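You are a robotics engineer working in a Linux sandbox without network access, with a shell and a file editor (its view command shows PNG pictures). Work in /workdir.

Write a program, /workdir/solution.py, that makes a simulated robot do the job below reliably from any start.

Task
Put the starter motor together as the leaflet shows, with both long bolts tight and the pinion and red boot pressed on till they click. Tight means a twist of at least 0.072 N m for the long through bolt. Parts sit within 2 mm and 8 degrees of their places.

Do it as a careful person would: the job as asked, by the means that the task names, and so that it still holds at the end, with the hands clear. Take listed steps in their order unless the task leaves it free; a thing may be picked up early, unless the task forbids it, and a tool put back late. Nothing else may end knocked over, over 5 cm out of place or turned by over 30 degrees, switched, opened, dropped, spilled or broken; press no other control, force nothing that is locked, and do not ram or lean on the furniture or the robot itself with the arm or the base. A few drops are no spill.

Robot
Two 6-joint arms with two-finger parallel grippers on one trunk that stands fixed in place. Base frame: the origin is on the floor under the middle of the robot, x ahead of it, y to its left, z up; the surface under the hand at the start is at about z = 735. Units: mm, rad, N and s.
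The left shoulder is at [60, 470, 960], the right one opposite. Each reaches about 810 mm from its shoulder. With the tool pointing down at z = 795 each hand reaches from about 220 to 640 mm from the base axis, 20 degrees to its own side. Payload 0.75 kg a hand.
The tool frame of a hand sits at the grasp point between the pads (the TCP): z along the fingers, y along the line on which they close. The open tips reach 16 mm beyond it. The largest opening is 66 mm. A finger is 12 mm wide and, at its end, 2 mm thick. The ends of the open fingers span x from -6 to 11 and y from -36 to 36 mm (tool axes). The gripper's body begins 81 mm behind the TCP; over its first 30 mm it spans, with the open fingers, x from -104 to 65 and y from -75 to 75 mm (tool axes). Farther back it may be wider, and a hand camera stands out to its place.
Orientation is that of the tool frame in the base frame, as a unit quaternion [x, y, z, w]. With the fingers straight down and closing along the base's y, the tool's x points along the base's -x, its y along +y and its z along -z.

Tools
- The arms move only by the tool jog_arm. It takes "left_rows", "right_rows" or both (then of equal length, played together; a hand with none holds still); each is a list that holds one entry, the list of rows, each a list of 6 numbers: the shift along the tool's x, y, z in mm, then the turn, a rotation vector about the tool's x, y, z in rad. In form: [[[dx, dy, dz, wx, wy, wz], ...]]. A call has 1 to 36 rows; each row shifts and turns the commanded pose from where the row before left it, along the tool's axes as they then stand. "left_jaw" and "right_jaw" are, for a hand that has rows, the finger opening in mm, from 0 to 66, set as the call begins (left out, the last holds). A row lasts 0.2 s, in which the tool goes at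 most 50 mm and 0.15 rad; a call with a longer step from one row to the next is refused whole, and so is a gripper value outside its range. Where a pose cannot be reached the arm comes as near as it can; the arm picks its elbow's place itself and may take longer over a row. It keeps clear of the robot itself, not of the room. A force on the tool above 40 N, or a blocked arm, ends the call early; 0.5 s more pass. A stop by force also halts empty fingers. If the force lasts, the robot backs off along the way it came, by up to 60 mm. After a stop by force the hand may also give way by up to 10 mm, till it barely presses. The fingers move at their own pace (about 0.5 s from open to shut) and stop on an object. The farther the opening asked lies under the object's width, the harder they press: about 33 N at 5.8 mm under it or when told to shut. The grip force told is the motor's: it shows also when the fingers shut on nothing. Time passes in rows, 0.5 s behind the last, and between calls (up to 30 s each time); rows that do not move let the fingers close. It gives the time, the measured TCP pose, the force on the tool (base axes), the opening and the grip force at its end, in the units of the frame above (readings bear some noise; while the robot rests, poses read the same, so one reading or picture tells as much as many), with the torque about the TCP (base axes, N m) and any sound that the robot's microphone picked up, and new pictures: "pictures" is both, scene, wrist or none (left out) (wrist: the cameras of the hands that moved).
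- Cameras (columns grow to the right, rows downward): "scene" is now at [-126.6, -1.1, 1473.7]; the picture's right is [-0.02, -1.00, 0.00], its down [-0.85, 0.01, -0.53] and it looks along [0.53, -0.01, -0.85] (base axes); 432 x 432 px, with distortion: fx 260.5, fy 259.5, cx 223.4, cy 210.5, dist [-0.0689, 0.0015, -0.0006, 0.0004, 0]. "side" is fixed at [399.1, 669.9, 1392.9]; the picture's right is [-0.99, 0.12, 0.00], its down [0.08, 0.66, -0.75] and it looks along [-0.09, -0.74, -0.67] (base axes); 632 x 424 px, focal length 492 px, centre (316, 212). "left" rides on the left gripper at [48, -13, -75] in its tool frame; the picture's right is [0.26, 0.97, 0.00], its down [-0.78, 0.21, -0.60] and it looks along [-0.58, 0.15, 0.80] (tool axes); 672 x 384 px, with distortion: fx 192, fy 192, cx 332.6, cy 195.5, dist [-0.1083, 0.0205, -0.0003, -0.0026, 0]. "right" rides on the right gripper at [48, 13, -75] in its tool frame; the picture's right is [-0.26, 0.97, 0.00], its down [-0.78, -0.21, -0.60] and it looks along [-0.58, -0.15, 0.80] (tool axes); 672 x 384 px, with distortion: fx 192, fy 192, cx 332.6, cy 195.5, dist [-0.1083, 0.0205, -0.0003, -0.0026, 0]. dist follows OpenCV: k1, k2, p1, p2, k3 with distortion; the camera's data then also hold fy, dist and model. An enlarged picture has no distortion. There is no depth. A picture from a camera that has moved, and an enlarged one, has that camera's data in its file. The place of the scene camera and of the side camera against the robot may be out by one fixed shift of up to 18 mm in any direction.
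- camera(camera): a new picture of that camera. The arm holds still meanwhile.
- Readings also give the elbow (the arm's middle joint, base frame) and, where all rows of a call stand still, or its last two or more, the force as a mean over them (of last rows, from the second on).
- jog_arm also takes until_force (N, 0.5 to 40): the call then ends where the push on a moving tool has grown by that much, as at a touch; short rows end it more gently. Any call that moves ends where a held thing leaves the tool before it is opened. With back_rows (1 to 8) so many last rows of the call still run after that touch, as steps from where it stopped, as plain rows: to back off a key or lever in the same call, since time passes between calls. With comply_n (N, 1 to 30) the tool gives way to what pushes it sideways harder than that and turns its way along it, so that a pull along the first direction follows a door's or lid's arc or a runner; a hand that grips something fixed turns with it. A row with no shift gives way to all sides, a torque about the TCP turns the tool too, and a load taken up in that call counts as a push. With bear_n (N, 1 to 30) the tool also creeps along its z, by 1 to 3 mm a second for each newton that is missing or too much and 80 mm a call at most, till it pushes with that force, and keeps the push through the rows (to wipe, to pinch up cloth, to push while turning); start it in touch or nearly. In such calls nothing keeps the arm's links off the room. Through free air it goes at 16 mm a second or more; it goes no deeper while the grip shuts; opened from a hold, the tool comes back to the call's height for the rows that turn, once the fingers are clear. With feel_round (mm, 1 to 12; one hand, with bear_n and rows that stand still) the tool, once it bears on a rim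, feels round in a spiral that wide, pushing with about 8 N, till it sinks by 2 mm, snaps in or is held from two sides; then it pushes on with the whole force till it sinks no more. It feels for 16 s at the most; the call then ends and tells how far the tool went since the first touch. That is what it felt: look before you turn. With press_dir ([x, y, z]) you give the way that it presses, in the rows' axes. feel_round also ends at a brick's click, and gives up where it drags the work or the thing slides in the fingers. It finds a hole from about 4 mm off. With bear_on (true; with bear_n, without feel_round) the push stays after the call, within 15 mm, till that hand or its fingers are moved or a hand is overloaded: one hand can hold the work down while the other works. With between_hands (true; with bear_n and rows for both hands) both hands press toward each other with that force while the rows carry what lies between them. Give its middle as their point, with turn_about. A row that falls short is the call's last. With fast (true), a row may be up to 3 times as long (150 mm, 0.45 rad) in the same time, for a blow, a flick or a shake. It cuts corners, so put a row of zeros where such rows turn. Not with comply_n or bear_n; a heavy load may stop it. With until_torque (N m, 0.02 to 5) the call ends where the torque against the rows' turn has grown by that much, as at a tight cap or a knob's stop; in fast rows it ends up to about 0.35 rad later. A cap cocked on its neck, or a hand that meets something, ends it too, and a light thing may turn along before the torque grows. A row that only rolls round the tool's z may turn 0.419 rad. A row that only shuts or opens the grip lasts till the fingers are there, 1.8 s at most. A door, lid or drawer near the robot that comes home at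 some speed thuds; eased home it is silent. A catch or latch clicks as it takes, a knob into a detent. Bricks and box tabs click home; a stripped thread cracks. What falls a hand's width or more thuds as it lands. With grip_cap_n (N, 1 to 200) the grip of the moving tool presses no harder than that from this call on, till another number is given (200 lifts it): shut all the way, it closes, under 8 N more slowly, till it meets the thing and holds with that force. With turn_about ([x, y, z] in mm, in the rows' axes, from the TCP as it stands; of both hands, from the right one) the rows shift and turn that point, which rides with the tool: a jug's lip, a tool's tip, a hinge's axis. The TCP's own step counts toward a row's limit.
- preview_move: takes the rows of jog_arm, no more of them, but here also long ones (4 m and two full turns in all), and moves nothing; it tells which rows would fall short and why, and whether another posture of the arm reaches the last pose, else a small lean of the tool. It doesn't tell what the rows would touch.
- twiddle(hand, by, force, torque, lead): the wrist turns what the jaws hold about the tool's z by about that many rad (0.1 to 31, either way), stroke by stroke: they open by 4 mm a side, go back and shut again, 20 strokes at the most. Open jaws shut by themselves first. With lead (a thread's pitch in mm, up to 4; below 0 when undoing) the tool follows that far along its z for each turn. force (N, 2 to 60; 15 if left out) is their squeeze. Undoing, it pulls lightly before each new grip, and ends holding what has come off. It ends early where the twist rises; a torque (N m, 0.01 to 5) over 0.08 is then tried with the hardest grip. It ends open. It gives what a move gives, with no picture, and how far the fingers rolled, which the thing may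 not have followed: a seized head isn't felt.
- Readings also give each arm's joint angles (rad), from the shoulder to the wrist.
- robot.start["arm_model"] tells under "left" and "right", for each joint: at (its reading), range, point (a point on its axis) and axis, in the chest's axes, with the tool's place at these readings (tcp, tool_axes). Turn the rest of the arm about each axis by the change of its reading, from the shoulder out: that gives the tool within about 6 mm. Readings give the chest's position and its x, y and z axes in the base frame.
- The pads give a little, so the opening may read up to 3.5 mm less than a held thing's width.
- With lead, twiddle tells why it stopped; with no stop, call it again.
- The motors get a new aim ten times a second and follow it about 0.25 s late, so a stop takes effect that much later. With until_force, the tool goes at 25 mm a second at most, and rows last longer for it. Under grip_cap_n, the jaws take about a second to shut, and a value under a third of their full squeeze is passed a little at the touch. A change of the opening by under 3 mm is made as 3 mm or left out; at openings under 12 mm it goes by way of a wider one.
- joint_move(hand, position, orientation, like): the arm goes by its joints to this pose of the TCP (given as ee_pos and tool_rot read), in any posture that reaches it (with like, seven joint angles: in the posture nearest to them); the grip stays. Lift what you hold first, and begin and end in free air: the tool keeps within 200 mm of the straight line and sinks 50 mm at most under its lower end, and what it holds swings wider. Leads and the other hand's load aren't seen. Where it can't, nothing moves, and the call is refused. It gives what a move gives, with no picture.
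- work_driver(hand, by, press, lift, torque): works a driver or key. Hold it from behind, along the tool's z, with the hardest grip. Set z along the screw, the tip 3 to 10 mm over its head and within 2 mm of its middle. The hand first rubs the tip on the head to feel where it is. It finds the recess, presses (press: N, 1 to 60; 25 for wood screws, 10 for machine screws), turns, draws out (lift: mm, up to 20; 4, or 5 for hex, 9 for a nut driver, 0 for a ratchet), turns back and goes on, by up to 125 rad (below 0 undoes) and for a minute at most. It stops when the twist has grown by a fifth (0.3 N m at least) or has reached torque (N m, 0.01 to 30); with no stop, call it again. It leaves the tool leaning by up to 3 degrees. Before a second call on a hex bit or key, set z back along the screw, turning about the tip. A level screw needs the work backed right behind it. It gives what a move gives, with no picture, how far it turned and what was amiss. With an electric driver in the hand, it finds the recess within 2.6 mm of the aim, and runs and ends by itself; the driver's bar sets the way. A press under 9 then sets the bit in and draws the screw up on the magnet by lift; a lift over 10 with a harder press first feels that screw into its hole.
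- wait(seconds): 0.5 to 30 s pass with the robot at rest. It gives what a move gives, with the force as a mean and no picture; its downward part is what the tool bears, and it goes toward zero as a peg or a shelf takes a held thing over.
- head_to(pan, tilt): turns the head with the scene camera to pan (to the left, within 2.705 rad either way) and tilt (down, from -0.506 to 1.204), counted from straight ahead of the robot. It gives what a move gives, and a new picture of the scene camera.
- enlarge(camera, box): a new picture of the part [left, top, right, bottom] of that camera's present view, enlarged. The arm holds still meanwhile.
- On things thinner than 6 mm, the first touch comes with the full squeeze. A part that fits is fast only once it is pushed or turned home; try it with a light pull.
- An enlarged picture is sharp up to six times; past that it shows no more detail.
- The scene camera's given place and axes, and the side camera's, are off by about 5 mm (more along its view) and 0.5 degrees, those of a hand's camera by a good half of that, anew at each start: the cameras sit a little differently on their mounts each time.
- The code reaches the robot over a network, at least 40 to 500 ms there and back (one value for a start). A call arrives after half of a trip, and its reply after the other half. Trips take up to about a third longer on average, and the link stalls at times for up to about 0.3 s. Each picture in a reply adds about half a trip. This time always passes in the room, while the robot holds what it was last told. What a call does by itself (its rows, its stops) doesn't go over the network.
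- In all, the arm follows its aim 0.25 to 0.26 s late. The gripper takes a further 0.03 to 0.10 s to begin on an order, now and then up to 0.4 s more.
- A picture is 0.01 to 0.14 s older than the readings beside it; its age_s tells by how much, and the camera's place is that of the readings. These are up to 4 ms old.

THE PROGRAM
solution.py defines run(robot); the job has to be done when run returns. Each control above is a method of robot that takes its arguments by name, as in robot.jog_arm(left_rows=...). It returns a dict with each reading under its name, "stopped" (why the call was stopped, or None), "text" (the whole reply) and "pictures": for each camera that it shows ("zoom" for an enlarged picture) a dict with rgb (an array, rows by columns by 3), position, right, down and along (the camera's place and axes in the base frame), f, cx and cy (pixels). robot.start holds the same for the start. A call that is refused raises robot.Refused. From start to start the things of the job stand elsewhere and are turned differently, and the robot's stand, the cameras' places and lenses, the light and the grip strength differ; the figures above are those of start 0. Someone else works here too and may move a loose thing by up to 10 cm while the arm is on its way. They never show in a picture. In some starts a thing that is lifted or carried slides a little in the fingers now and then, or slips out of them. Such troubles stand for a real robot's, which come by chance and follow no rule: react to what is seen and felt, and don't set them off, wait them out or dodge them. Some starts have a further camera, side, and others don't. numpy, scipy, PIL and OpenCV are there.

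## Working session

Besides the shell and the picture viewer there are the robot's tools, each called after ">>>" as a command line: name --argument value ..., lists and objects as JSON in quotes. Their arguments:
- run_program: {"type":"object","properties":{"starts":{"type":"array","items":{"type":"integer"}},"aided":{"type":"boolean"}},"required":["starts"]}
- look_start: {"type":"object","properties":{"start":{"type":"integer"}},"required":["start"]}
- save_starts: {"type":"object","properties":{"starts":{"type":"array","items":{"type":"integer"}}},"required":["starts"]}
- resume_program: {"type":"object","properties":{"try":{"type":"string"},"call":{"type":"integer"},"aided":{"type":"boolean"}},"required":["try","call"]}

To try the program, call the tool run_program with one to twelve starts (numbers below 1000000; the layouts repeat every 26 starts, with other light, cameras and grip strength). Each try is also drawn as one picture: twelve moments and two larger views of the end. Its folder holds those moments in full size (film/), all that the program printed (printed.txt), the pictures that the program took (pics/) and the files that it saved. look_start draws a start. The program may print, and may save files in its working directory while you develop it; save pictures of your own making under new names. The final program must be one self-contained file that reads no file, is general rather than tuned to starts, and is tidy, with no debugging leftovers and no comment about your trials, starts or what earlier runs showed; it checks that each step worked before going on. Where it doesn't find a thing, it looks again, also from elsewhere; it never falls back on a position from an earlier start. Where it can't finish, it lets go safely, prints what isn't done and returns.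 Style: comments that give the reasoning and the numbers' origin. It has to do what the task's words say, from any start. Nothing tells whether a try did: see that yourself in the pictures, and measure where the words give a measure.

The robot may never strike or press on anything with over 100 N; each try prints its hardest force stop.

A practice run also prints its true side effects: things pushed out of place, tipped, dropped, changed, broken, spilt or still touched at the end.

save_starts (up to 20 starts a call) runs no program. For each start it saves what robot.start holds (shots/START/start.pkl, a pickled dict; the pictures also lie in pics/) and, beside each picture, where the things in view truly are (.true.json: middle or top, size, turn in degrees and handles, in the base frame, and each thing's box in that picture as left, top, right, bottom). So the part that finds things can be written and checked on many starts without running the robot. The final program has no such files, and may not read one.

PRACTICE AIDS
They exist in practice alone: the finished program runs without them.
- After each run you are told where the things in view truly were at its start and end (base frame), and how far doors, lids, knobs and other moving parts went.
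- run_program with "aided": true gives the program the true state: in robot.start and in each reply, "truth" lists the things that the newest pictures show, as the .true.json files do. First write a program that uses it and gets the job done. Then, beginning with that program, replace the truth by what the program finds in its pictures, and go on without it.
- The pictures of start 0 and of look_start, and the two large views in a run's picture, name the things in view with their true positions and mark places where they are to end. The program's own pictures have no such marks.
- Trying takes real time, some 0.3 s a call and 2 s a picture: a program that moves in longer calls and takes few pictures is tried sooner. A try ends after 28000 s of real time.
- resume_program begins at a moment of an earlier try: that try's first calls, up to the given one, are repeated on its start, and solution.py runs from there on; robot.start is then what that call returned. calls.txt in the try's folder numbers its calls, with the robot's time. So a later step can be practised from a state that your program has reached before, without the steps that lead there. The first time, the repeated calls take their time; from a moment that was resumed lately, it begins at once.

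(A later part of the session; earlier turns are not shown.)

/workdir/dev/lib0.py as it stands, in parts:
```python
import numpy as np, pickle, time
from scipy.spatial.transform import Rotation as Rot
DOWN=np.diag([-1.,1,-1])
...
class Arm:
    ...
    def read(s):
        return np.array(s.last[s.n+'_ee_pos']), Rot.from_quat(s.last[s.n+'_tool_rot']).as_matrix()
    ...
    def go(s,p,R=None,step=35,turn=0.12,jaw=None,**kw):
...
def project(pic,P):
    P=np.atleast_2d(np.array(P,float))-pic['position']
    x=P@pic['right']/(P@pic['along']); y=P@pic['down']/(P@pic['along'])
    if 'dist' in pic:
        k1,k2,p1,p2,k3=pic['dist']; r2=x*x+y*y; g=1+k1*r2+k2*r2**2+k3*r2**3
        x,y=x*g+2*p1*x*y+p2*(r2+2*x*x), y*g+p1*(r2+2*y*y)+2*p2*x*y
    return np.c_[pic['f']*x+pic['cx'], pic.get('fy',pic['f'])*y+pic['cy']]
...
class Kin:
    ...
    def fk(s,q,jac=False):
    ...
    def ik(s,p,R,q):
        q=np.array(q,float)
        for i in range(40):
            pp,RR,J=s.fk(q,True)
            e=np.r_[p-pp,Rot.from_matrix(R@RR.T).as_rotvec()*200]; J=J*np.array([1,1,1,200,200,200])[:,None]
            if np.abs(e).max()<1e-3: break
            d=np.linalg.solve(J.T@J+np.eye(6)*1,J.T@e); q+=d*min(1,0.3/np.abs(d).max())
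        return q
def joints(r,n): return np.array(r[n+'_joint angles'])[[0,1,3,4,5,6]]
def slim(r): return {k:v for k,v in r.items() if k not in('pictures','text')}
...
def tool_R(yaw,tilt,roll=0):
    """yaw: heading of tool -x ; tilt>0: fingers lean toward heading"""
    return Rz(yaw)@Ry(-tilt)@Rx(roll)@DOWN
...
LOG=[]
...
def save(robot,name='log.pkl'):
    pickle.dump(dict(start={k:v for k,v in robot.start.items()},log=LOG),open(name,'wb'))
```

View /tmp/a.png

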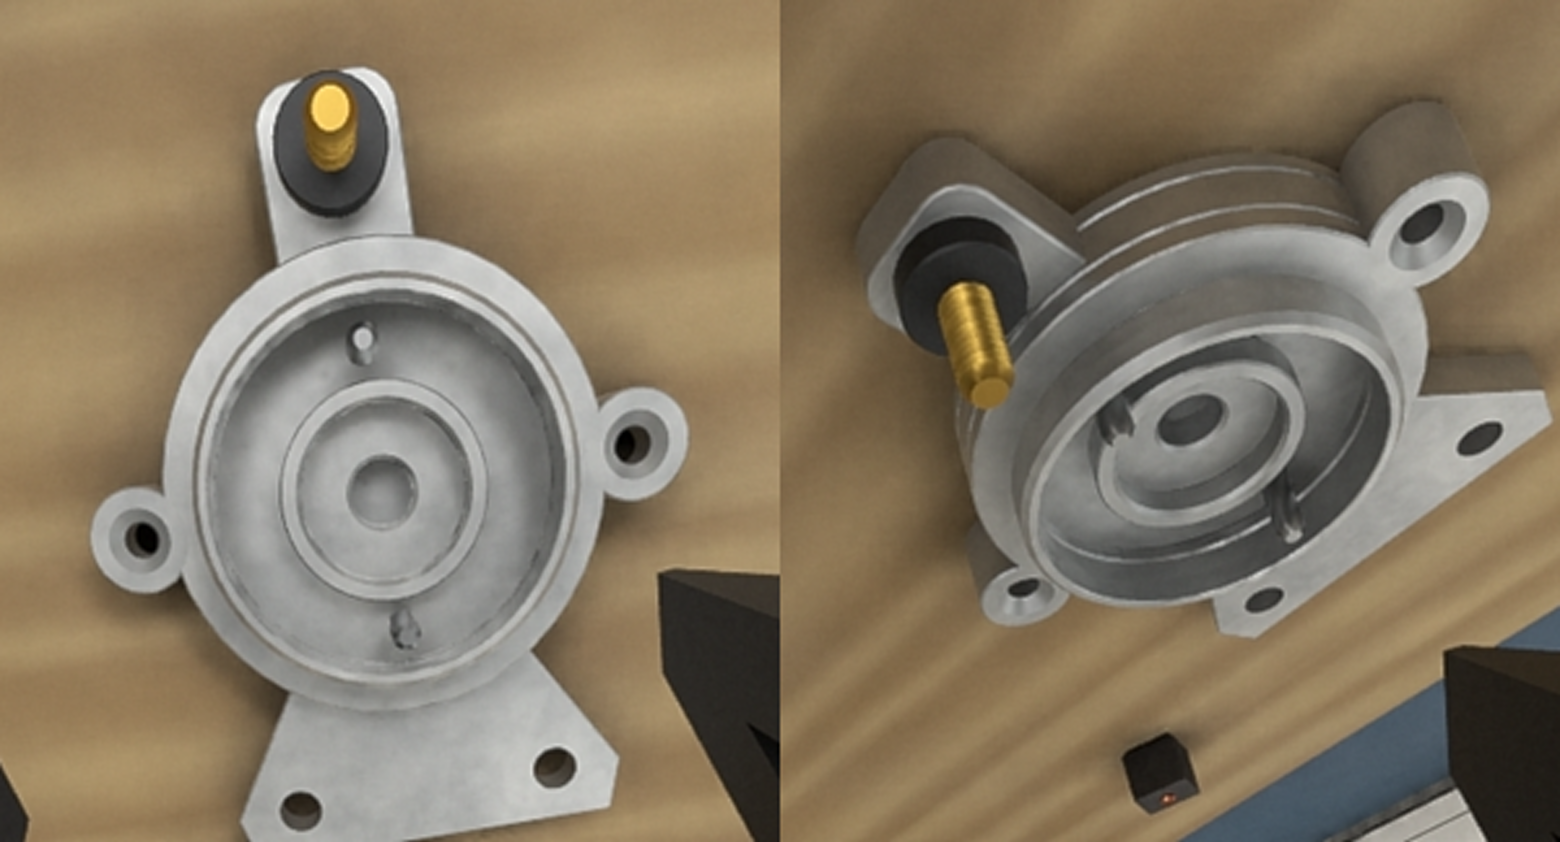

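```bash
cd /workdir; mkdir -p src; cat > src/a_geom.py <<'E'
import math

import cv2
import numpy as np
from scipy.spatial.transform import Rotation

# ---------------------------------------------------------------------------
# Poses: 4 x 4 matrices, lengths in mm
# ---------------------------------------------------------------------------

X, Y, Z = np.eye(3)
DEG = math.pi / 180


def unit(v):
    v = np.asarray(v, float)
    return v / (np.linalg.norm(v, axis=-1, keepdims=True) + 1e-12)


def rot(vector):
    return cv2.Rodrigues(np.asarray(vector, float))[0]


def rotvec(matrix):
    return Rotation.from_matrix(matrix).as_rotvec()


def pose(position=(0, 0, 0), axes=np.eye(3)):
    T = np.eye(4)
    T[:3, :3] = axes
    T[:3, 3] = position
    return T


def inv(T):
    return pose(-T[:3, :3].T @ T[:3, 3], T[:3, :3].T)


def apply(T, points):
    return np.asarray(points, float) @ T[:3, :3].T + T[:3, 3]


def spin(angle):
    return pose(axes=rot(Z * angle))


def up(height):
    return pose(Z * height)


def nudge(T, step):
    """T shifted by step[:3] and turned about its own origin by step[3:]."""
    return pose(T[:3, 3] + step[:3], rot(step[3:]) @ T[:3, :3])


def gap(A, B):
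    """The step that takes A to B."""
    return np.r_[B[:3, 3] - A[:3, 3], rotvec(B[:3, :3] @ A[:3, :3].T)]


def angle_between(a, b):
    return math.atan2(np.linalg.norm(np.cross(a, b)), np.dot(a, b))


def align(a, b):
    """The least rotation that takes direction a to direction b."""
    axis = np.cross(a, b)
    if np.linalg.norm(axis) < 1e-9:
        axis = np.cross(a, X if abs(a[0]) < 0.9 else Y)
    return rot(unit(axis) * angle_between(a, b))


def wrap(angle, period=2 * math.pi):
    return (angle + period / 2) % period - period / 2


def heading(T):
    return math.atan2(T[1, 0], T[0, 0])
E
cat > src/b_shapes.py <<'E'


# ---------------------------------------------------------------------------
# Solid models: they tell which edges a camera sees
# ---------------------------------------------------------------------------

class Lathe:
    """A solid of revolution about local z. The profile is a list of (r, z)
    corners; a third entry 0 marks a corner that shows no sharp edge."""

    def __init__(self, profile, at=(0, 0)):
        self.at = np.array([at[0], at[1], 0.0])
        self.corners = np.array([(*c, 1)[:3] for c in profile], float)
        self.start = self.corners[:, :2]
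        self.span = np.roll(self.start, -1, 0) - self.start
        real = self.start[:, 0] + self.start[:, 0] + self.span[:, 0] > 0
        self.start, self.span = self.start[real], self.span[real]

    def edges(self, eye, pitch):
        """Points and tangents on the corner circles and the outlines of the walls."""
        points, tangents = [], []
        for r, z, sharp in self.corners:
            if sharp and r > 0:
                n = max(10, int(2 * math.pi * r / pitch))
                a = (np.arange(n) + 0.5) * 2 * math.pi / n
                points.append(np.c_[r * np.cos(a), r * np.sin(a), np.full(n, z)])
                tangents.append(np.c_[-np.sin(a), np.cos(a), np.zeros(n)])
        e = eye - self.at
        for (r, z), (dr, dz) in zip(self.start, self.span):
            if abs(dz) < 1.5:
                continue
            c = (r + (e[2] - z) * dr / dz) / (math.hypot(e[0], e[1]) + 1e-9)
            if abs(c) < 0.97:
                n = max(2, int(abs(dz) / pitch))
                s = (np.arange(n) + 0.5) / n
                for a in math.atan2(e[1], e[0]) + np.array([-1, 1]) * math.acos(c):
                    out = np.array([math.cos(a), math.sin(a), 0])
                    points.append(np.outer(r + s * dr, out) + np.outer(z + s * dz, Z))
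                    tangents.append(np.tile(unit(dr * out + dz * Z), (n, 1)))
        if not points:
            return np.zeros((0, 3)), np.zeros((0, 3))
        return np.vstack(points) + self.at, np.vstack(tangents)

    def hit(self, eye, rays):
        """For each ray eye + t * ray, the first t > 0 on the surface, else inf."""
        e = eye - self.at
        (r, z), (dr, dz) = self.start.T, self.span.T
        rr = (rays[:, :2] ** 2).sum(1)[:, None]
        er = (rays[:, :2] @ e[:2])[:, None]
        ee = e[:2] @ e[:2]
        rz = rays[:, 2:] + 1e-12
        flat = np.abs(dz) < 1e-9
        t = (z[flat] - e[2]) / rz
        s = (np.sqrt(np.maximum(ee + 2 * er * t + rr * t * t, 0)) - r[flat]) / dr[flat]
        found = [np.where((s >= 0) & (s <= 1) & (t > 0), t, np.inf)]
        r, z, dz, slope = r[~flat], z[~flat], dz[~flat], dr[~flat] / dz[~flat]
        r0, r1 = r + slope * (e[2] - z), slope * rz
        a, b, c = rr - r1 * r1 + 1e-12, er - r0 * r1, ee - r0 * r0
        square = b * b - a * c
        root = np.sqrt(np.maximum(square, 0))
        for t in ((-b - root) / a, (-b + root) / a):
            s = (e[2] + t * rz - z) / dz
            found.append(np.where((square > 0) & (s >= 0) & (s <= 1) & (t > 0), t, np.inf))
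        return np.hstack(found).min(1)


class Hull:
    """A convex solid, given by its corners."""

    def __init__(self, corners, drawn=True):
        hull = ConvexHull(np.asarray(corners, float))
        self.corners = hull.points
        self.planes = np.unique(hull.equations.round(5), axis=0)
        self.lines = []
        for i, near in enumerate(hull.neighbors if drawn else []):
            for k, j in enumerate(near):
                if i < j and hull.equations[i, :3] @ hull.equations[j, :3] < 0.9:
                    self.lines.append(hull.points[np.delete(hull.simplices[i], k)])

    def edges(self, eye, pitch):
        points, tangents = [np.zeros((0, 3))], [np.zeros((0, 3))]
        for a, b in self.lines:
            n = max(1, int(np.linalg.norm(b - a) / pitch))
            points.append(a + np.outer((np.arange(n) + 0.5) / n, b - a))
            tangents.append(np.tile(unit(b - a), (n, 1)))
        return np.vstack(points), np.vstack(tangents)

    def hit(self, eye, rays):
        rate = rays @ self.planes[:, :3].T + 1e-12
        t = -(self.planes[:, :3] @ eye + self.planes[:, 3]) / rate
        enter = np.where(rate < 0, t, -np.inf).max(1)
        leave = np.where(rate > 0, t, np.inf).min(1)
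        return np.where((enter < leave) & (enter > 0), enter, np.inf)


def prism(outline, z0, z1, drawn=True):
    return Hull([(x, y, z) for x, y in outline for z in (z0, z1)], drawn)


def box(x0, x1, y0, y1, z0, z1, drawn=True):
    return prism([(x0, y0), (x1, y0), (x1, y1), (x0, y1)], z0, z1, drawn)


def depth_along(bodies, eye, rays):
    """First hit of each ray on any of the bodies: (solids, pose) pairs."""
    t = np.full(len(rays), np.inf)
    for solids, T in bodies:
        local_eye, local_rays = apply(inv(T), eye), rays @ T[:3, :3]
        for solid in solids:
            t = np.minimum(t, solid.hit(local_eye, local_rays))
    return t


def visible_edges(solids, T, view, pitch, others=()):
    """The edge points and tangents (model frame) of a body that the view shows."""
    eye = apply(inv(T), view.eye)
    points, tangents = map(np.vstack, zip(*(s.edges(eye, pitch) for s in solids)))
    world = apply(T, points)
    keep = view.shows(world, 3)
    points, tangents, world = points[keep], tangents[keep], world[keep]
    rays = world - view.eye
    reach = np.linalg.norm(rays, axis=1)
    # A ray that grazes a round wall meets it a little before the outline: try
    # a ray 0.12 mm to either side, and take the point if either gets there.
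    side = unit(np.cross(rays, tangents @ T[:3, :3].T))
    own = [depth_along([(solids, T)], view.eye, rays + k * 0.12 * side) for k in (-1, 1)]
    keep = np.maximum(*own) > 1 - 0.3 / reach
    # What other bodies hide is known less well, so keep 0.8 mm from their outlines.
    if others:
        for k in (-1, 1):
            keep[keep] = depth_along(others, view.eye, (rays + k * 0.8 * side)[keep]) > 1 - 1.0 / reach[keep]
    return points[keep], tangents[keep]
E
sed -i 's/^from scipy.spatial.transform import Rotation/from scipy.spatial import ConvexHull\nfrom scipy.spatial.transform import Rotation/' src/a_geom.py
cat > src/c_view.py <<'E'


# ---------------------------------------------------------------------------
# Pictures, and fitting a model's edges to them
# ---------------------------------------------------------------------------

def camera_pose(picture):
    axes = np.c_[picture["right"], picture["down"], picture["along"]]
    return pose(picture["position"], Rotation.from_matrix(axes).as_matrix())


class View:
    """A picture and the pose T of the camera that took it."""

    def __init__(self, picture, T=None):
        self.rgb = picture["rgb"]
        self.height, self.width = self.rgb.shape[:2]
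        self.f = np.array([picture["f"], picture.get("fy", picture["f"])], float)
        self.centre = np.array([picture["cx"], picture["cy"]], float) + PIXEL_ORIGIN
        self.dist = picture.get("dist")
        self.T = camera_pose(picture) if T is None else T
        self._slopes = {}

    @property
    def eye(self):
        return self.T[:3, 3]

    def project(self, points):
        local = (np.asarray(points, float) - self.eye) @ self.T[:3, :3]
        xy = local[..., :2] / np.maximum(local[..., 2:], 1e-3)
        if self.dist is not None:
            k1, k2, p1, p2, k3 = self.dist
            x, y = xy[..., 0], xy[..., 1]
            r2 = np.minimum(x * x + y * y, 6.0)
            g = 1 + r2 * (k1 + r2 * (k2 + r2 * k3))
            xy = np.stack([x * g + 2 * p1 * x * y + p2 * (r2 + 2 * x * x),
                           y * g + p1 * (r2 + 2 * y * y) + 2 * p2 * x * y], -1)
        return xy * self.f + self.centre

    def rays(self, pixels):
        xy = (np.asarray(pixels, float).reshape(-1, 2) - self.centre) / self.f
        if self.dist is not None:
            xy = cv2.undistortPoints(xy[:, None], np.eye(3), np.asarray(self.dist, float))[:, 0]
        return unit(np.c_[xy, np.ones(len(xy))] @ self.T[:3, :3].T)

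    def shows(self, points, margin=0):
        u, v = np.moveaxis(self.project(points), -1, 0)
        ahead = (np.asarray(points, float) - self.eye) @ self.T[:3, 2] > 5
        return ahead & (u >= margin) & (v >= margin) & (u < self.width - 1 - margin) & (v < self.height - 1 - margin)

    def scale(self, point):
        """Pixels per mm at a point."""
        return self.f[0] / max((point - self.eye) @ self.T[:3, 2], 5.0)

    def slopes(self, blur):
        """The colour gradient as a tensor (xx, xy, yy). It is taken on a log
        scale, so that it does not depend on the light, with colour counted
        double, since shading and wood grain change brightness more than hue."""
        if blur not in self._slopes:
            log = np.log(cv2.GaussianBlur(self.rgb.astype(np.float32), (0, 0), blur) + 25)
            grey = log.mean(2, keepdims=True)
            log = grey + 2 * (log - grey)
            gx, gy = (cv2.Scharr(log, cv2.CV_32F, *d) * (blur / 32) for d in ((1, 0), (0, 1)))
            self._slopes[blur] = np.dstack([(gx * gx).mean(2), (gx * gy).mean(2), (gy * gy).mean(2)])
        return self._slopes[blur]

    def strength(self, pixels, normals, blur):
        """How much the picture changes across edges with these normals, less
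        what it changes along them. pixels: (edges, trials, 2)."""
        pixels = pixels.astype(np.float32)
        t = cv2.remap(self.slopes(blur), pixels[..., 0], pixels[..., 1], cv2.INTER_LINEAR)
        nx, ny = normals[:, :1].astype(np.float32), normals[:, 1:].astype(np.float32)
        across = t[..., 0] * nx * nx + 2 * t[..., 1] * nx * ny + t[..., 2] * ny * ny
        along = t[..., 0] + t[..., 2] - across
        return np.sqrt(np.maximum(across - 4 * along, 0))


PIXEL_ORIGIN = 0.0
# A step of some 7 % in brightness gives this strength; grain stays well under it.
EDGE_LEVEL = 0.025


def edge_pixels(view, T, points, tangents):
    world = apply(T, points)
    pixels = view.project(world)
    run = unit(view.project(world + 0.05 * tangents @ T[:3, :3].T) - pixels)
    return pixels, np.c_[-run[:, 1], run[:, 0]]


def saturate(strength):
    return strength ** 2 / (strength ** 2 + EDGE_LEVEL ** 2)


def nearest_edges(view, pixels, normals, reach, blur):
    """For each edge point: the offset along its normal to the likeliest edge
    in the picture within about `reach` pixels, and a weight for it."""
    offsets = np.arange(-math.ceil(2.5 * reach + 1), math.ceil(2.5 * reach + 1) + 0.1, 0.5)
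    s = view.strength(pixels[:, None] + offsets[None, :, None] * normals[:, None], normals, blur)
    left, mid, right = s[:, :-2], s[:, 1:-1], s[:, 2:]
    peak = (mid > left) & (mid >= right)
    where = offsets[1:-1] + 0.25 * (left - right) / np.minimum(left - 2 * mid + right, -1e-9) * peak
    weight = peak * saturate(mid) * np.exp(-0.5 * (where / reach) ** 2)
    total = weight.sum(1) + 1e-9
    return (weight * where).sum(1) / total, total / (total + 0.3)


def best_shift(view, pixels, normals, radius, step, blur):
    """The shift of the whole outline that lays it best on edges, and its score."""
    ticks = np.arange(-math.ceil(radius / step), math.ceil(radius / step) + 1) * step
    shifts = np.stack(np.meshgrid(ticks, ticks), -1).reshape(-1, 2)
    shifts = shifts[np.linalg.norm(shifts, axis=1) <= radius + step / 2][:32000]
    score = saturate(view.strength(pixels[:, None] + shifts[None], normals, blur)).mean(0)
    return shifts[score.argmax()], score.max()
E
cat > dev/env.py <<'E'
"""exec all src parts into this namespace"""
import glob, pickle, sys, os, time
for _f in sorted(glob.glob('/workdir/src/[a-y]_*.py')):
    exec(compile(open(_f).read(), _f, 'exec'))
np.set_printoptions(precision=2,suppress=True,linewidth=170)
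def load(run,name='log.pkl'):
    return pickle.load(open(glob.glob(f'/workdir/runs/{run:03d}_*/{name}')[0],'rb'))
def draw(view,bodies,k=2,others=(),pitch=None,crop=None,cols=((0,255,0),(255,0,255),(0,255,255),(255,128,0))):
    im=cv2.resize(view.rgb[...,::-1],None,fx=k,fy=k,interpolation=cv2.INTER_CUBIC)
    allp=[]
    for i,(solids,T) in enumerate(bodies):
        p,t=visible_edges(solids,T,view,pitch or 4/view.scale(T[:3,3]),[b for j,b in enumerate(bodies) if j!=i]+list(others))
        px=(view.project(apply(T,p))+0.5)*k-0.5; allp.append(px)
        for u,v in px: cv2.circle(im,(int(u*16),int(v*16)),10,cols[i%len(cols)],-1,cv2.LINE_AA,4)
    if crop is not None and len(allp[0]):
        c=(allp[0].min(0)+allp[0].max(0))/2
        return cv2.getRectSubPix(im,crop,(float(int(c[0])),float(int(c[1]))))
    return im
def sheet(ims,cols,out='/tmp/a.png',scale=1):
    h=max(i.shape[0] for i in ims); w=max(i.shape[1] for i in ims); rows=(len(ims)+cols-1)//cols
    M=np.zeros((rows*h,cols*w,3),np.uint8)
    for k,i in enumerate(ims): M[k//cols*h:k//cols*h+i.shape[0],k%cols*w:k%cols*w+i.shape[1]]=i
    if scale!=1: M=cv2.resize(M,None,fx=scale,fy=scale,interpolation=cv2.INTER_AREA)
    cv2.imwrite(out,M)
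def label(im,s):
    cv2.putText(im,str(s),(2,13),0,0.45,(0,0,0),3); cv2.putText(im,str(s),(2,13),0,0.45,(0,255,255),1); return im
E
cat > /tmp/f.py <<'E'
exec(open('/workdir/dev/env.py').read())
D=load(7)
# back-project hand-picked points of the first view to planes of constant height
v=View(D['log'][0]['pic']); print(D['log'][0]['pic']['f'],v.centre,v.eye)
def bp(x,y,z):
    r=v.rays([[(x+.5)/2.6-.5+190,(y+.5)/2.6-.5+60]])[0]; return v.eye+r*(z-v.eye[2])/r[2]
for n,x,y,z in [('earL',139,540,755),('earR',641,444,755),('c',385,490,755),('stud',329,107,768),('ins',331,142,756),('h1',301,811,752),('h2',554,767,752),('f1',241,822,752),('f2',618,761,752),('f3',611,807,752),('f4',535,650,752),('f5',289,692,752),('pin',363,342,760),('pin2',407,638,760),('fl',163,500,755),('sp',199,495,760),('spi',211,495,760),('boss',281,497,755),('bossi',298,497,755),('hole',346,492,751),('pad',257,120,752),('pad2',399,100,752),('pad3',330,69,752)]:
    print(n,bp(x,y,z)-bp(385,490,755))
print(bp(385,490,755))
E
python3 /tmp/f.py
```

```text
374.2 [316.4 394.6] [403.1 -28.  898.3]
earL [ -2.06 -35.28   0.  ]
earR [ 2.74 34.29  0.  ]
c [0. 0. 0.]
stud [-40.06   2.98  13.  ]
ins [-39.52   2.46   1.  ]
h1 [ 44.24 -24.11  -3.  ]
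h2 [46.15 16.53 -3.  ]
f1 [ 43.86 -34.19  -3.  ]
f2 [47.45 26.27 -3.  ]
f3 [54.87 24.23 -3.  ]
f4 [27.32 16.6  -3.  ]
f5 [ 24.84 -20.8   -3.  ]
pin [-17.85   1.28   5.  ]
pin2 [19.39 -1.29  5.  ]
fl [ -6.28 -30.25   0.  ]
sp [ -5.81 -24.2    5.  ]
spi [ -5.41 -22.63   5.  ]
boss [ -2.63 -14.14   0.  ]
bossi [ -2.05 -11.85   0.  ]
hole [-0.82 -5.46 -4.  ]
pad [-44.82  -5.75  -3.  ]
pad2 [-42.25  11.44  -3.  ]
pad3 [-47.31   4.12  -3.  ]
[412.83 -30.01 755.  ]
```

```bash
cd /workdir; cat >> src/c_view.py <<'E'


def pixel_jacobian(view, world, normals, pivot):
    """How far each edge point moves along its normal for each part of a step."""
    base = view.project(world)
    gradient = np.stack([((view.project(world + 0.01 * d) - base) * normals).sum(1) for d in (X, Y, Z)], 1) / 0.01
    return np.hstack([gradient, np.cross(world - pivot, gradient)])


def fit_edges(solids, T, views, spread, others=(), start=4.0, anchor=None):
    """Refine the pose T of a body on the edges in the views. spread: how far
    (3 mm, 3 rad, along the world's axes) the pose may lie from the anchor.
    Returns the pose, the share of its edges found, and the pose's covariance."""
    anchor = T if anchor is None else anchor
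    prior = np.diag(1 / np.square(spread)) if np.ndim(spread) == 1 else np.linalg.inv(spread)
    reaches = [r for r in (12.0, 8.0, 5.5, 4.0, 2.8, 2.0, 1.4, 1.0) if r <= start] + [0.8]
    share, H = 0.0, prior
    for stage, reach in enumerate(reaches):
        if stage % 3 == 0:
            edges = [visible_edges(solids, T, v, 3 / v.scale(T[:3, 3]), others) for v in views]
        for _ in range(2):
            H, g, found = prior.copy(), prior @ gap(T, anchor), []
            for view, (points, tangents) in zip(views, edges):
                if len(points) < 8:
                    continue
                pixels, normals = edge_pixels(view, T, points, tangents)
                offset, weight = nearest_edges(view, pixels, normals, reach, 1.0 if reach < 3 else 2.0)
                J = pixel_jacobian(view, apply(T, points), normals, T[:3, 3])
                # Neighbouring points err together, so each counts as if 1.5 px unsure.
                w = weight / max(1.5, reach) ** 2
                H += J.T @ (J * w[:, None])
                g += J.T @ (w * offset)
                found.append(weight)
            T = nudge(T, np.linalg.solve(H, g))
            share = float(np.concatenate(found).mean()) if found else 0.0
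    return T, share, np.linalg.inv(H)


def slide_to_edges(solids, T, view, radius, others=()):
    """Move T across the line of sight, by up to radius mm, to where its edges fit best."""
    scale = view.scale(T[:3, 3])
    points, tangents = visible_edges(solids, T, view, 5 / scale, others)
    if len(points) < 8:
        return T, 0.0
    every = max(1, len(points) // 250)
    pixels, normals = edge_pixels(view, T, points[::every], tangents[::every])
    step = max(1.5, radius * scale / 30)
    shift, score = best_shift(view, pixels, normals, radius * scale, step, 2.0 if step < 3 else 3.0)
    centre = apply(T, points.mean(0))
    old, new = view.rays([view.project(centre), view.project(centre) + shift])
    return nudge(T, np.r_[(new - old) * np.linalg.norm(centre - view.eye), 0, 0, 0]), score
E
cat > dev/shape.py <<'E'
def shape_fit(make,P,free,obs,iters=8,reach=(2,1.5,1.2,1,1,.8,.8,.8),spread=(20,20,20,.3,.3,.3),psig=1.0,pix=False):
    """obs: list of dict(views=[..],T=,others=()); make(P)->solids. Joint fit of shape and poses (edges re-sampled; shape Jacobian by nearest matching)."""
    from scipy.spatial import cKDTree
    P=dict(P); P0=dict(P); n=len(free)
    for it in range(iters):
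        rc=reach[min(it,len(reach)-1)]
        S=make(P); Sd=[make({**P,k:P[k]+0.003}) for k in free]
        Hs=np.eye(n)/psig**2; gs=np.array([P0[k]-P[k] for k in free])/psig**2; back=[]; sh=[]
        for o in obs:
            T=o['T']; sp=o.get('spread',spread); H=np.diag(1/np.square(sp)); g=np.zeros(6); B=np.zeros((6,n))
            for v in o['views']:
                pitch=3/v.scale(T[:3,3])
                p,t=visible_edges(S,T,v,pitch,o.get('others',()))
                if len(p)<8: continue
                px,nm=edge_pixels(v,T,p,t); d,w=nearest_edges(v,px,nm,rc,1.0); sh.append(w.mean()); w=w/2.25
                J=pixel_jacobian(v,apply(T,p),nm,T[:3,3]); eye=apply(inv(T),v.eye)
                K=np.zeros((len(p),n))
                for j,s in enumerate(Sd):
                    q,tq=map(np.vstack,zip(*(x.edges(eye,pitch) for x in s)))
                    dd,ii=cKDTree(np.c_[q,tq*.5]).query(np.c_[p,t*.5])
                    K[:,j]=np.where(dd<0.02,((v.project(apply(T,q[ii]))-px)*nm).sum(1)/0.003,0)
                H+=J.T@(J*w[:,None]); g+=J.T@(w*d); B+=J.T@(K*w[:,None]); Hs+=K.T@(K*w[:,None]); gs+=K.T@(w*d)
            Hi=np.linalg.inv(H); Hs-=B.T@Hi@B; gs-=B.T@Hi@g; back.append((Hi,g,B))
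        ds=np.linalg.solve(Hs,gs)
        for k,x in zip(free,ds): P[k]+=x
        for o,(Hi,g,B) in zip(obs,back): o['T']=nudge(o['T'],Hi@(g-B@ds))
    sd=np.sqrt(np.diag(np.linalg.inv(Hs)))
    print('share %.3f'%np.mean(sh),', '.join('%s=%.2f(%.2f)'%(k,P[k],s) for k,s in zip(free,sd)))
    return P
def rz_map(obs,at=(0,0),rr=(0,32),zz=(-2,26),res=0.1,solids=None):
    r=np.arange(*rr,res); z=np.arange(*zz,res); R,Zz=np.meshgrid(r,z); acc=np.zeros(R.shape); cnt=0
    for o in obs:
        for v in o['views']:
            for a in np.arange(0,6.28,0.21):
                p=np.stack([R*np.cos(a)+at[0],R*np.sin(a)+at[1],Zz],-1); w=apply(o['T'],p)
                px=v.project(w); t=o['T'][:3,:3]@[-np.sin(a),np.cos(a),0]
                m=w.mean((0,1)); run=unit(v.project(m+0.05*t)-v.project(m)); nm=np.tile([-run[1],run[0]],(len(z),1))
                acc+=saturate(v.strength(px,nm,0.7)*0.6); cnt+=1
    im=acc/cnt; im=(im/im.max())**1.5
    k=int(round(25*res*(32/(rr[1]-rr[0]))**.5)) or 1
    im=cv2.cvtColor(cv2.resize((im*255).astype(np.uint8)[::-1],None,fx=k,fy=k,interpolation=cv2.INTER_CUBIC),cv2.COLOR_GRAY2BGR)
    for x in range(int(rr[0]),int(rr[1]),2):
        u=int(((x-rr[0])/res+.5)*k); cv2.line(im,(u,0),(u,6),(0,255,255)); cv2.putText(im,str(x),(u-6,18),0,0.35,(0,255,255))
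        for y in range(int(zz[0]),int(zz[1]),2): im[min(im.shape[0]-1,int((len(z)-.5-(y-zz[0])/res)*k)),u]=(0,0,255)
    for y in range(int(zz[0]),int(zz[1]),2):
        u=int((len(z)-.5-(y-zz[0])/res)*k); cv2.line(im,(0,u),(6,u),(0,255,255)); cv2.putText(im,str(y),(8,u+4),0,0.35,(0,255,255))
    return im
E
cat > dev/br.py <<'E'
exec(open('/workdir/dev/env.py').read()); exec(open('/workdir/dev/shape.py').read())
def make(P):
    g=type('o',(),P)
    S=[Lathe([(0,0,0),(g.R,0,0),(g.R,g.zf),(g.Rs,g.zf,0),(g.Rs,g.zs),(g.Ri,g.zs),(g.Ri,4,0),(0,4,0)])]
    for s in(-1,1):
        S.append(Lathe([(2,0,0),(g.re,0,0),(g.re,g.ze),(g.rc,g.ze,0),(g.rh,g.zh),],(0,s*g.ye)))
        S.append(Lathe([(g.rf,g.zp-.01),(g.rf+.01,g.zp,0),(g.rf,g.zp,0)],(g.xf,s*g.yf)))
    S.append(Lathe([(0,g.zp,0),(g.rn,g.zp),(g.rn,g.zn),(2.7,g.zn,0),(2.7,22,0),(g.rt,g.zt),(0,g.zt,0)],(g.xt,0)))
    S.append(prism([(20,-g.y1),(g.x2,-g.y2),(g.x3,-g.y3),(g.x3,g.y3),(g.x2,g.y2),(20,g.y1)],0,g.zp))
    S.append(box(-45,-26,-8,8,0,g.zp,False))
    return S
P=dict(R=30,zf=10,Rs=24.8,zs=15,Ri=23.2,re=6,ze=10,rc=3.6,rh=2,zh=8,ye=35,rf=2.5,zp=7,xf=45,yf=20.5,rn=6.5,zn=11,rt=2,zt=23,xt=-40,y1=16,x2=46,y2=30,x3=53,y3=28)
if __name__=='__main__':
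    D=load(7); S=make(P); obs=[]; ims=[]
    for e in D['log']:
        v=View(e['pic']); T=pose([412,-30,745])
        best=None
        for a in(-4,0,4):
            T1,s=slide_to_edges(S,T@spin(a*DEG),v,18)
            T1,s,C=fit_edges(S,T1,[v],[10,10,10,.1,.1,.1],start=5.5)
            if best is None or s>best[1]: best=(T1,s)
        T1,s=best
        obs.append(dict(views=[v],T=T1)); d=gap(T,T1); print(e['arm'],'%.2f'%s,d[:3],d[3:]/DEG)
        ims.append(draw(v,[(S,T1)],crop=(660,700)))
    pickle.dump([o['T'] for o in obs],open('/tmp/brT.pkl','wb'))
    sheet([ims[i] for i in(0,5,9,13,20,27)],3,scale=0.75)
E
rm /tmp/a.png; time python3 dev/br.py
```

```text
right 0.53 [ 1.15 -0.89  1.77] [-3.31  0.28 -3.87]
right 0.48 [-1.71 -0.44  3.3 ] [-0.26  0.6  -2.5 ]
right 0.43 [-6.38  2.43  3.54] [ 0.71  1.89 -2.14]
right 0.41 [-6.48 -3.29 -2.29] [-1.14  2.08 -2.46]
right 0.50 [ 0.68 -2.53  4.28] [-0.69  0.71 -3.46]
right 0.45 [ 1.73 -3.93  1.02] [-0.73  1.07 -3.  ]
right 0.38 [0.07 2.81 2.26] [ 0.58  5.82 -2.51]
right 0.48 [-5.13  5.41  5.78] [ 1.82  3.04 -0.72]
right 0.44 [-10.93   9.48   5.62] [2.17 3.54 0.3 ]
right 0.45 [-10.43   7.79   4.38] [1.72 3.81 0.2 ]
right 0.44 [ 1.23  6.29 13.54] [ 2.42 -1.02 -2.24]
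right 0.48 [ 1.57 -3.36  4.06] [-0.55  0.96 -2.98]
right 0.47 [1.21 7.03 8.63] [ 0.78 -1.41 -2.61]
right 0.42 [ 1.57  9.96 12.22] [ 2.2  -1.14 -2.08]
right 0.52 [1.38 1.98 4.77] [-2.15  2.06 -3.18]
right 0.47 [-0.18  2.53  8.52] [ 0.9   0.31 -2.6 ]
right 0.46 [-8.29  0.53  0.47] [-0.43  2.5  -1.1 ]
right 0.49 [1.42 4.08 7.39] [-0.1  -1.79 -3.44]
left 0.49 [ 0.92  5.17 -0.67] [ 3.24  1.21 -4.48]
left 0.46 [ 2.61  5.21 -2.39] [ 2.54  0.54 -5.35]
left 0.40 [-1.59  1.35 -4.06] [ 3.63 -0.95 -5.36]
left 0.39 [-1.65  1.78 -8.21] [ 2.06 -1.   -6.25]
left 0.44 [ 4.46  3.84 -3.63] [ 1.91  0.28 -5.12]
left 0.47 [ 0.45 -6.04  2.04] [ 2.56  0.69 -5.83]
left 0.45 [-4.23 -7.17 -1.63] [ 2.12 -0.79 -6.04]
left 0.40 [ -6.06 -15.29   3.71] [ 1.87 -2.32 -5.75]
left 0.41 [ -8.96 -15.58   2.37] [ 0.99 -2.22 -6.41]
left 0.43 [ 5.04 -2.69  9.61] [ 4.31 -0.62 -3.1 ]
left 0.41 [-1.22  3.27 -6.39] [ 3.23 -1.04 -5.96]
left 0.48 [1.94 2.15 2.13] [ 3.73 -0.31 -3.96]
left 0.43 [ 2.56 -0.77  7.12] [ 4.47  0.1  -3.45]
left 0.45 [ 2.68  3.51 -0.51] [ 3.86 -1.1  -5.04]
left 0.47 [3.13 3.11 4.33] [ 4.14 -0.36 -3.87]
left 0.39 [-7.27  0.1  -7.82] [ 2.98 -0.75 -5.99]
real	0m7.888s
user	0m7.991s
sys	0m0.456s
```

```bash
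cd /workdir; cat > /tmp/f.py <<'E'
__name__='x'; exec(open('/workdir/dev/br.py').read())
D=load(7); Ts=pickle.load(open('/tmp/brT.pkl','rb'))
obs=[dict(views=[View(e['pic'])],T=T) for e,T in zip(D['log'],Ts)]
free=[k for k in P if k not in('ye','ze','y1')]+['y1']
P=shape_fit(make,P,free,obs,iters=10,reach=(4,4,3,3,2,2,1.5,1,1,.8))
pickle.dump((P,[o['T'] for o in obs]),open('/tmp/brP.pkl','wb'))
S=make(P)
sheet([draw(obs[i]['views'][0],[(S,obs[i]['T'])],crop=(660,700)) for i in(0,13,27)],3,scale=0.8)
sheet([rz_map(obs,rr=(0,32),zz=(-2,18)),rz_map(obs,(P['xt'],0),rr=(0,10),zz=(4,26))],2,'/tmp/b.png')
E
time python3 /tmp/f.py
```

```text
share 0.539 R=29.50(0.02), zf=9.52(0.05), Rs=23.72(0.02), zs=15.75(0.04), Ri=23.69(0.02), re=5.59(0.02), rc=4.32(0.13), rh=2.83(0.03), zh=7.04(0.09), rf=3.00(0.02), zp=6.39(0.05), xf=44.09(0.05), yf=19.79(0.03), rn=6.80(0.01), zn=9.23(0.07), rt=2.09(0.03), zt=21.27(0.09), xt=-39.39(0.03), x2=44.07(0.08), y2=29.72(0.04), x3=52.04(0.05), y3=27.65(0.05), y1=14.63(0.06)
real	0m21.632s
user	0m21.540s
sys	0m0.296s
```

View /tmp/a.png

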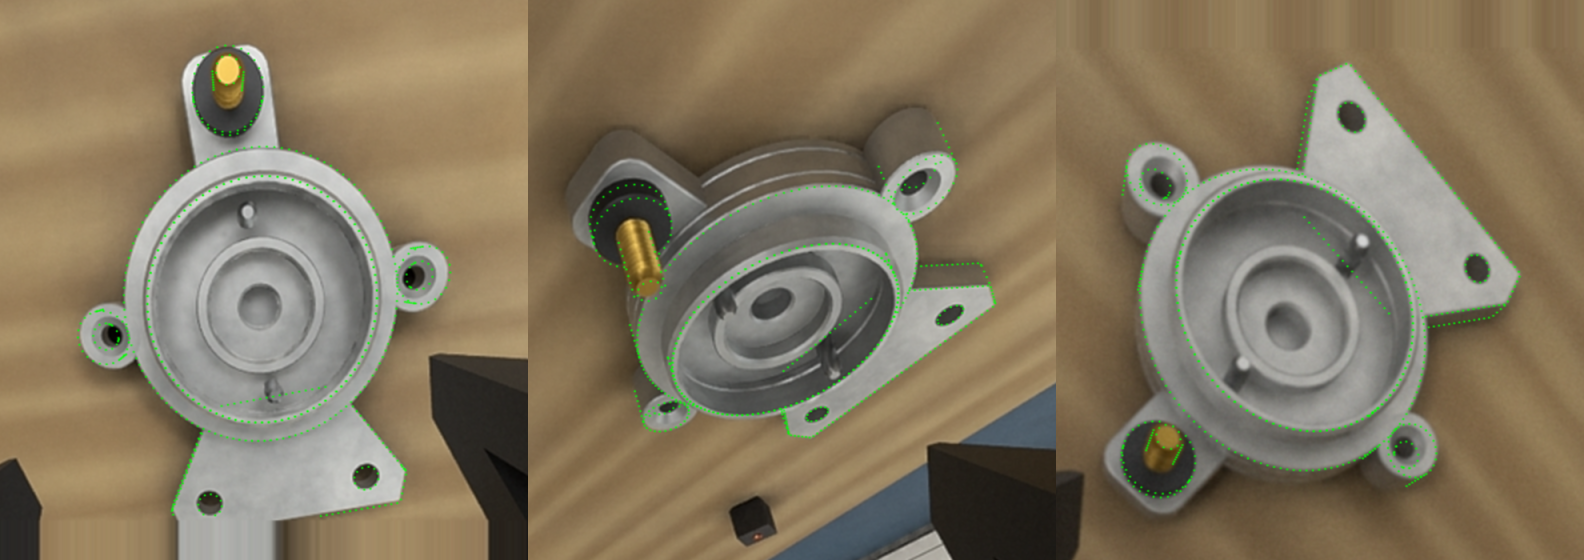

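View /tmp/b.png

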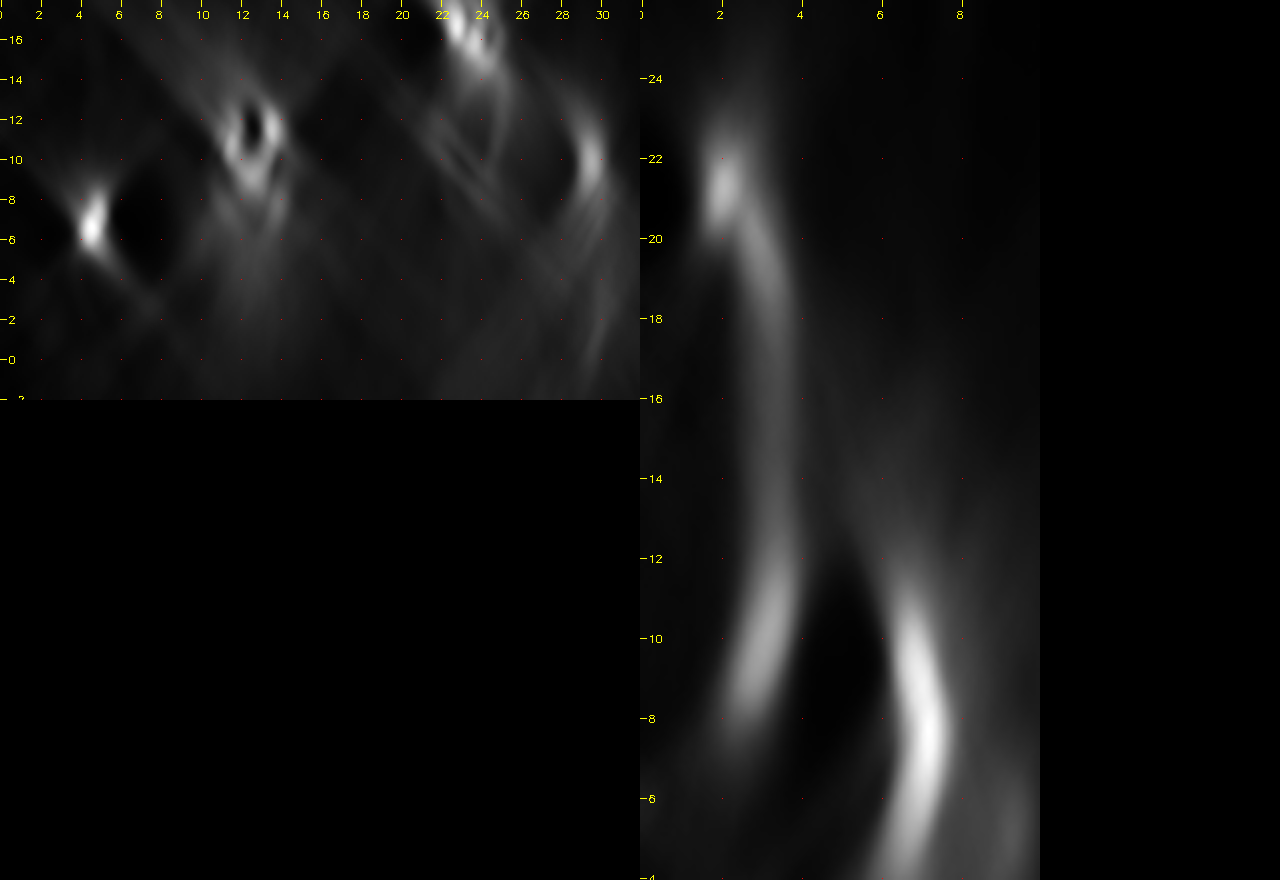

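```bash
cd /workdir; cat > dev/errm.py <<'E'
exec(open('/workdir/dev/env.py').read())
from lib0 import Kin,joints
from scipy.optimize import least_squares
D=load(7); P,Ts=pickle.load(open('/tmp/brP.pkl','rb'))
B=pose([412,-30,745])
for arm in('right','left'):
    K=Kin(D['start']['arm_model'][arm]); data=[]
    for e,T in zip(D['log'],Ts):
        if e['arm']!=arm: continue
        C=camera_pose(e['pic']); Ct=B@inv(T)@C
        q=joints(e['r'],arm); p,R=K.fk(q); Tr=pose(e['r'][arm+'_ee_pos'],Rotation.from_quat(e['r'][arm+'_tool_rot']).as_matrix())
        data.append((q,C,Ct,inv(Tr)@C,K.ik(*e['cmd'],q)-q))
    M=data[0][3]; print(arm,'mount',np.mean([d[3] for d in data],0)[:3].round(4).tolist(), np.std([d[3][:3,3] for d in data],0))
    def lever(q):
        p,R,J=K.fk(q,True); w=p-200*R[:,2]; out=[]
        _,_,J=K.fk(q,True)
        g=(J[:3]+np.cross(J[3:].T,-100*R[:,2]).T)[2]  # gravity lever of the hand's mass
        return g
    def model(x,d,nx):
        q,C=d[0],d[1]
        dq=x[:6].copy(); g=lever(q)
        dq+=x[12:18]*g/400
        dq+=x[18:24]*np.tanh(g/15)
        dq+=x[24:30]*np.clip(d[4],-.04,.04)*20
        T0=pose(*K.fk(q)); T1=pose(*K.fk(q+dq))
        return T1@inv(T0)@C@nudge(np.eye(4),x[6:12])
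    for name,sig in [('off+mount',[1]*12+[0]*18),('+sag',[1]*18+[0]*12),('+backlash',[1]*24+[0]*6),('+wind',[1]*30)]:
        s=np.r_[[.05]*6,[3]*3,[.01]*3,[.03]*6,[.02]*6,[.01]*6]*sig+1e-9
        def res(x):
            r=[]
            for d in data:
                A=model(x*s,d,0); E=B@inv(d[2])@A@inv(B)@B; g=gap(B,A@inv(d[2])@B); r+=list(g[:3]/.7)+list(g[3:]/.005)
            return np.r_[r,x]
        o=least_squares(res,np.zeros(30)); r=o.fun[:-30].reshape(-1,6)*np.r_[[.7]*3,[.005/DEG]*3]; x=o.x*s
        print(name,'rms',np.sqrt((r**2).mean(0)),'\n  off',x[:6]/DEG,'mount',x[6:9],x[9:12]/DEG,'\n  sag',x[12:18]/DEG,'bl',x[18:24]/DEG,'w',x[24:]/DEG)
E
cd dev; python3 errm.py
```

```text
right mount [[-0.2553, -0.7758, -0.577, 47.9354], [0.9669, -0.2047, -0.1525, 12.8431], [0.0002, -0.5968, 0.8024, -74.3273]] [0.98 0.96 0.3 ]
off+mount rms [1.   0.52 1.78 0.41 1.03 0.25] 
  off [-0.94 -0.47  0.5   2.21 -0.16 -4.94] mount [-0.09 -2.5   8.13] [0.22 0.3  0.03] 
  sag [ 0. -0.  0.  0.  0. -0.] bl [-0. -0.  0. -0. -0.  0.] w [-0.  0.  0. -0.  0.  0.]
+sag rms [0.76 0.71 1.79 0.41 0.92 0.27] 
  off [-0.9  -0.5   0.9   2.05 -0.29 -4.82] mount [ 0.02 -3.    8.84] [0.22 0.33 0.06] 
  sag [ 0.    0.15  0.16 -2.12  2.87 -0.  ] bl [-0.  0.  0.  0.  0.  0.] w [0. 0. 0. 0. 0. 0.]
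+backlash rms [0.76 0.72 1.74 0.38 0.91 0.29] 
  off [-0.9  -0.22  0.47  2.04 -0.32 -4.79] mount [ 0.05 -2.65  8.39] [0.24 0.34 0.06] 
  sag [-0.    0.28 -0.33 -4.51  2.36  0.  ] bl [ 0.    0.04 -0.07  0.33  0.1   0.02] w [-0. -0.  0.  0. -0. -0.]
+wind rms [0.81 0.74 1.69 0.38 0.9  0.29] 
  off [-0.89 -0.04  0.33  2.02 -0.38 -4.78] mount [ 0.01 -2.68  8.4 ] [0.27 0.35 0.06] 
  sag [ 0.    0.47 -0.67 -3.32  2.46  0.  ] bl [-0.    0.01 -0.05  0.25  0.09  0.01] w [ 0.03  0.05  0.16 -0.15  0.1  -0.03]
left mount [[0.256, -0.7755, -0.5772, 48.17], [0.9667, 0.2054, 0.1529, -13.0323], [-0.0, -0.5971, 0.8022, -74.2941]] [0.58 0.89 0.33]
off+mount rms [0.74 0.81 0.75 0.49 0.76 0.33] 
  off [-0.93 -0.29  0.42  2.64 -0.91  3.3 ] mount [-0.88 -0.51 -0.41] [-0.2  -0.06 -0.31] 
  sag [ 0. -0. -0.  0.  0. -0.] bl [ 0. -0. -0. -0.  0.  0.] w [-0.  0.  0.  0.  0. -0.]
+sag rms [0.75 0.63 0.81 0.45 0.65 0.34] 
  off [-0.86 -0.65  1.09  2.38 -1.03  3.51] mount [-0.96 -1.32  0.8 ] [-0.16 -0.1  -0.35] 
  sag [ 0.   -0.    0.23 -1.95  3.11 -0.  ] bl [-0. -0.  0. -0. -0.  0.] w [ 0. -0.  0.  0. -0.  0.]
+backlash rms [0.77 0.6  0.82 0.45 0.63 0.33] 
  off [-0.86 -0.42  0.69  2.38 -1.03  3.53] mount [-0.99 -1.11  0.47] [-0.13 -0.1  -0.35] 
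  sag [-0.    0.08 -0.15 -2.76  1.73 -0.  ] bl [ 0.    0.07 -0.11  0.15  0.22 -0.01] w [ 0. -0. -0. -0.  0. -0.]
+wind rms [0.78 0.56 0.73 0.43 0.6  0.34] 
  off [-0.83 -0.03  0.08  2.34 -1.16  3.56] mount [-1.03 -1.27  0.61] [-0.04 -0.12 -0.35] 
  sag [-0.    0.5  -1.32 -1.9   1.54 -0.  ] bl [ 0.    0.   -0.01  0.09  0.21 -0.01] w [ 0.01 -0.03  0.12 -0.2  -0.03 -0.2 ]
```

```bash
cd /workdir; cat >> dev/lib0.py <<'E'
def play(A,poses,**kw):
    rows=[]
    for p,R in poses:
        rows.append([*map(float,A.R.T@(p-A.p)),*map(float,Rot.from_matrix(A.R.T@R).as_rotvec())]); A.p,A.R=np.array(p,float),R
    A.last=A.r.jog_arm(**{A.n+'_rows':[rows]},**kw); return A.last
E
cat dev/lib0.py > solution.py; cat >> solution.py <<'E'
def run(robot):
    L=Arm(robot,'left'); R=Arm(robot,'right')
    L.go([330,380,1000])
    K=Kin(robot.start['arm_model']['right'])
    rng=np.random.default_rng(0)
    R0=tool_R(0.8,0.2); c=np.array([412,-30,795.])
    r=R.go(c+[0,0,30],R0); r=R.go(c,R0,pictures='wrist')
    box=[200,30,470,184]
    dl=np.array([5,23,-13,6,8,6])*1e-3
    def rec(tag):
        z=robot.enlarge(camera='right',box=box)
        LOG.append(dict(tag=tag,arm='right',r=slim(R.last),pic=z['pictures']['zoom'],cmd=(R.p.copy(),R.R.copy())))
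    for tag,amps in [('A',np.linspace(2.0,0.5,12)),('B',np.linspace(3.0,0.6,20)),('C',np.repeat(np.linspace(1.5,0.5,10),2))]:
        for i in range(8):
            p=c+rng.uniform(-3,3,3); q=K.ik(p,R0,joints(R.last,'right'))
            sg=[(-1)**(k if tag!='C' else k//2) for k in range(len(amps))]
            play(R,[K.fk(q+a*s*dl) for a,s in zip(amps,sg)]+[(p,R0)])
            print(tag,R.last['clock'],R.last['stopped'])
            rec(tag)
        robot.wait(seconds=5); rec(tag+'w')
    r=robot.camera(camera='right'); print(r.keys(),r['text'])
    # stiffness
    R0=tool_R(0.8,0); R.go([440,-150,830],R0,jaw=0); R.go([440,-150,780],R0)
    for k in range(14):
        r=R.go(R.p-[0,0,8]); print(r['right_ee_pos'],r['right_wrist_torque'])
        if r['stopped']: break
    R.p,R.R=R.read(); R.go(R.p+[0,0,40]); 
    r=robot.joint_move(hand='right',position=[440,-150,790],orientation=list(Rot.from_matrix(R0).as_quat())); print(r['text']); R.last=r; R.p,R.R=np.array([440,-150,790.]),R0
    R.go([440,-150,800]);R.go([440,-150,785])
    for f in (3,6):
        r=R.go([440,-150,700],step=3,until_force=f); print(r['text'][:600])
        R.p,R.R=R.read()
        R.go(R.p+[0,0,40]); R.go(R.p-[0,0,15])
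    save(robot)
E
```

```text
(no output)
```

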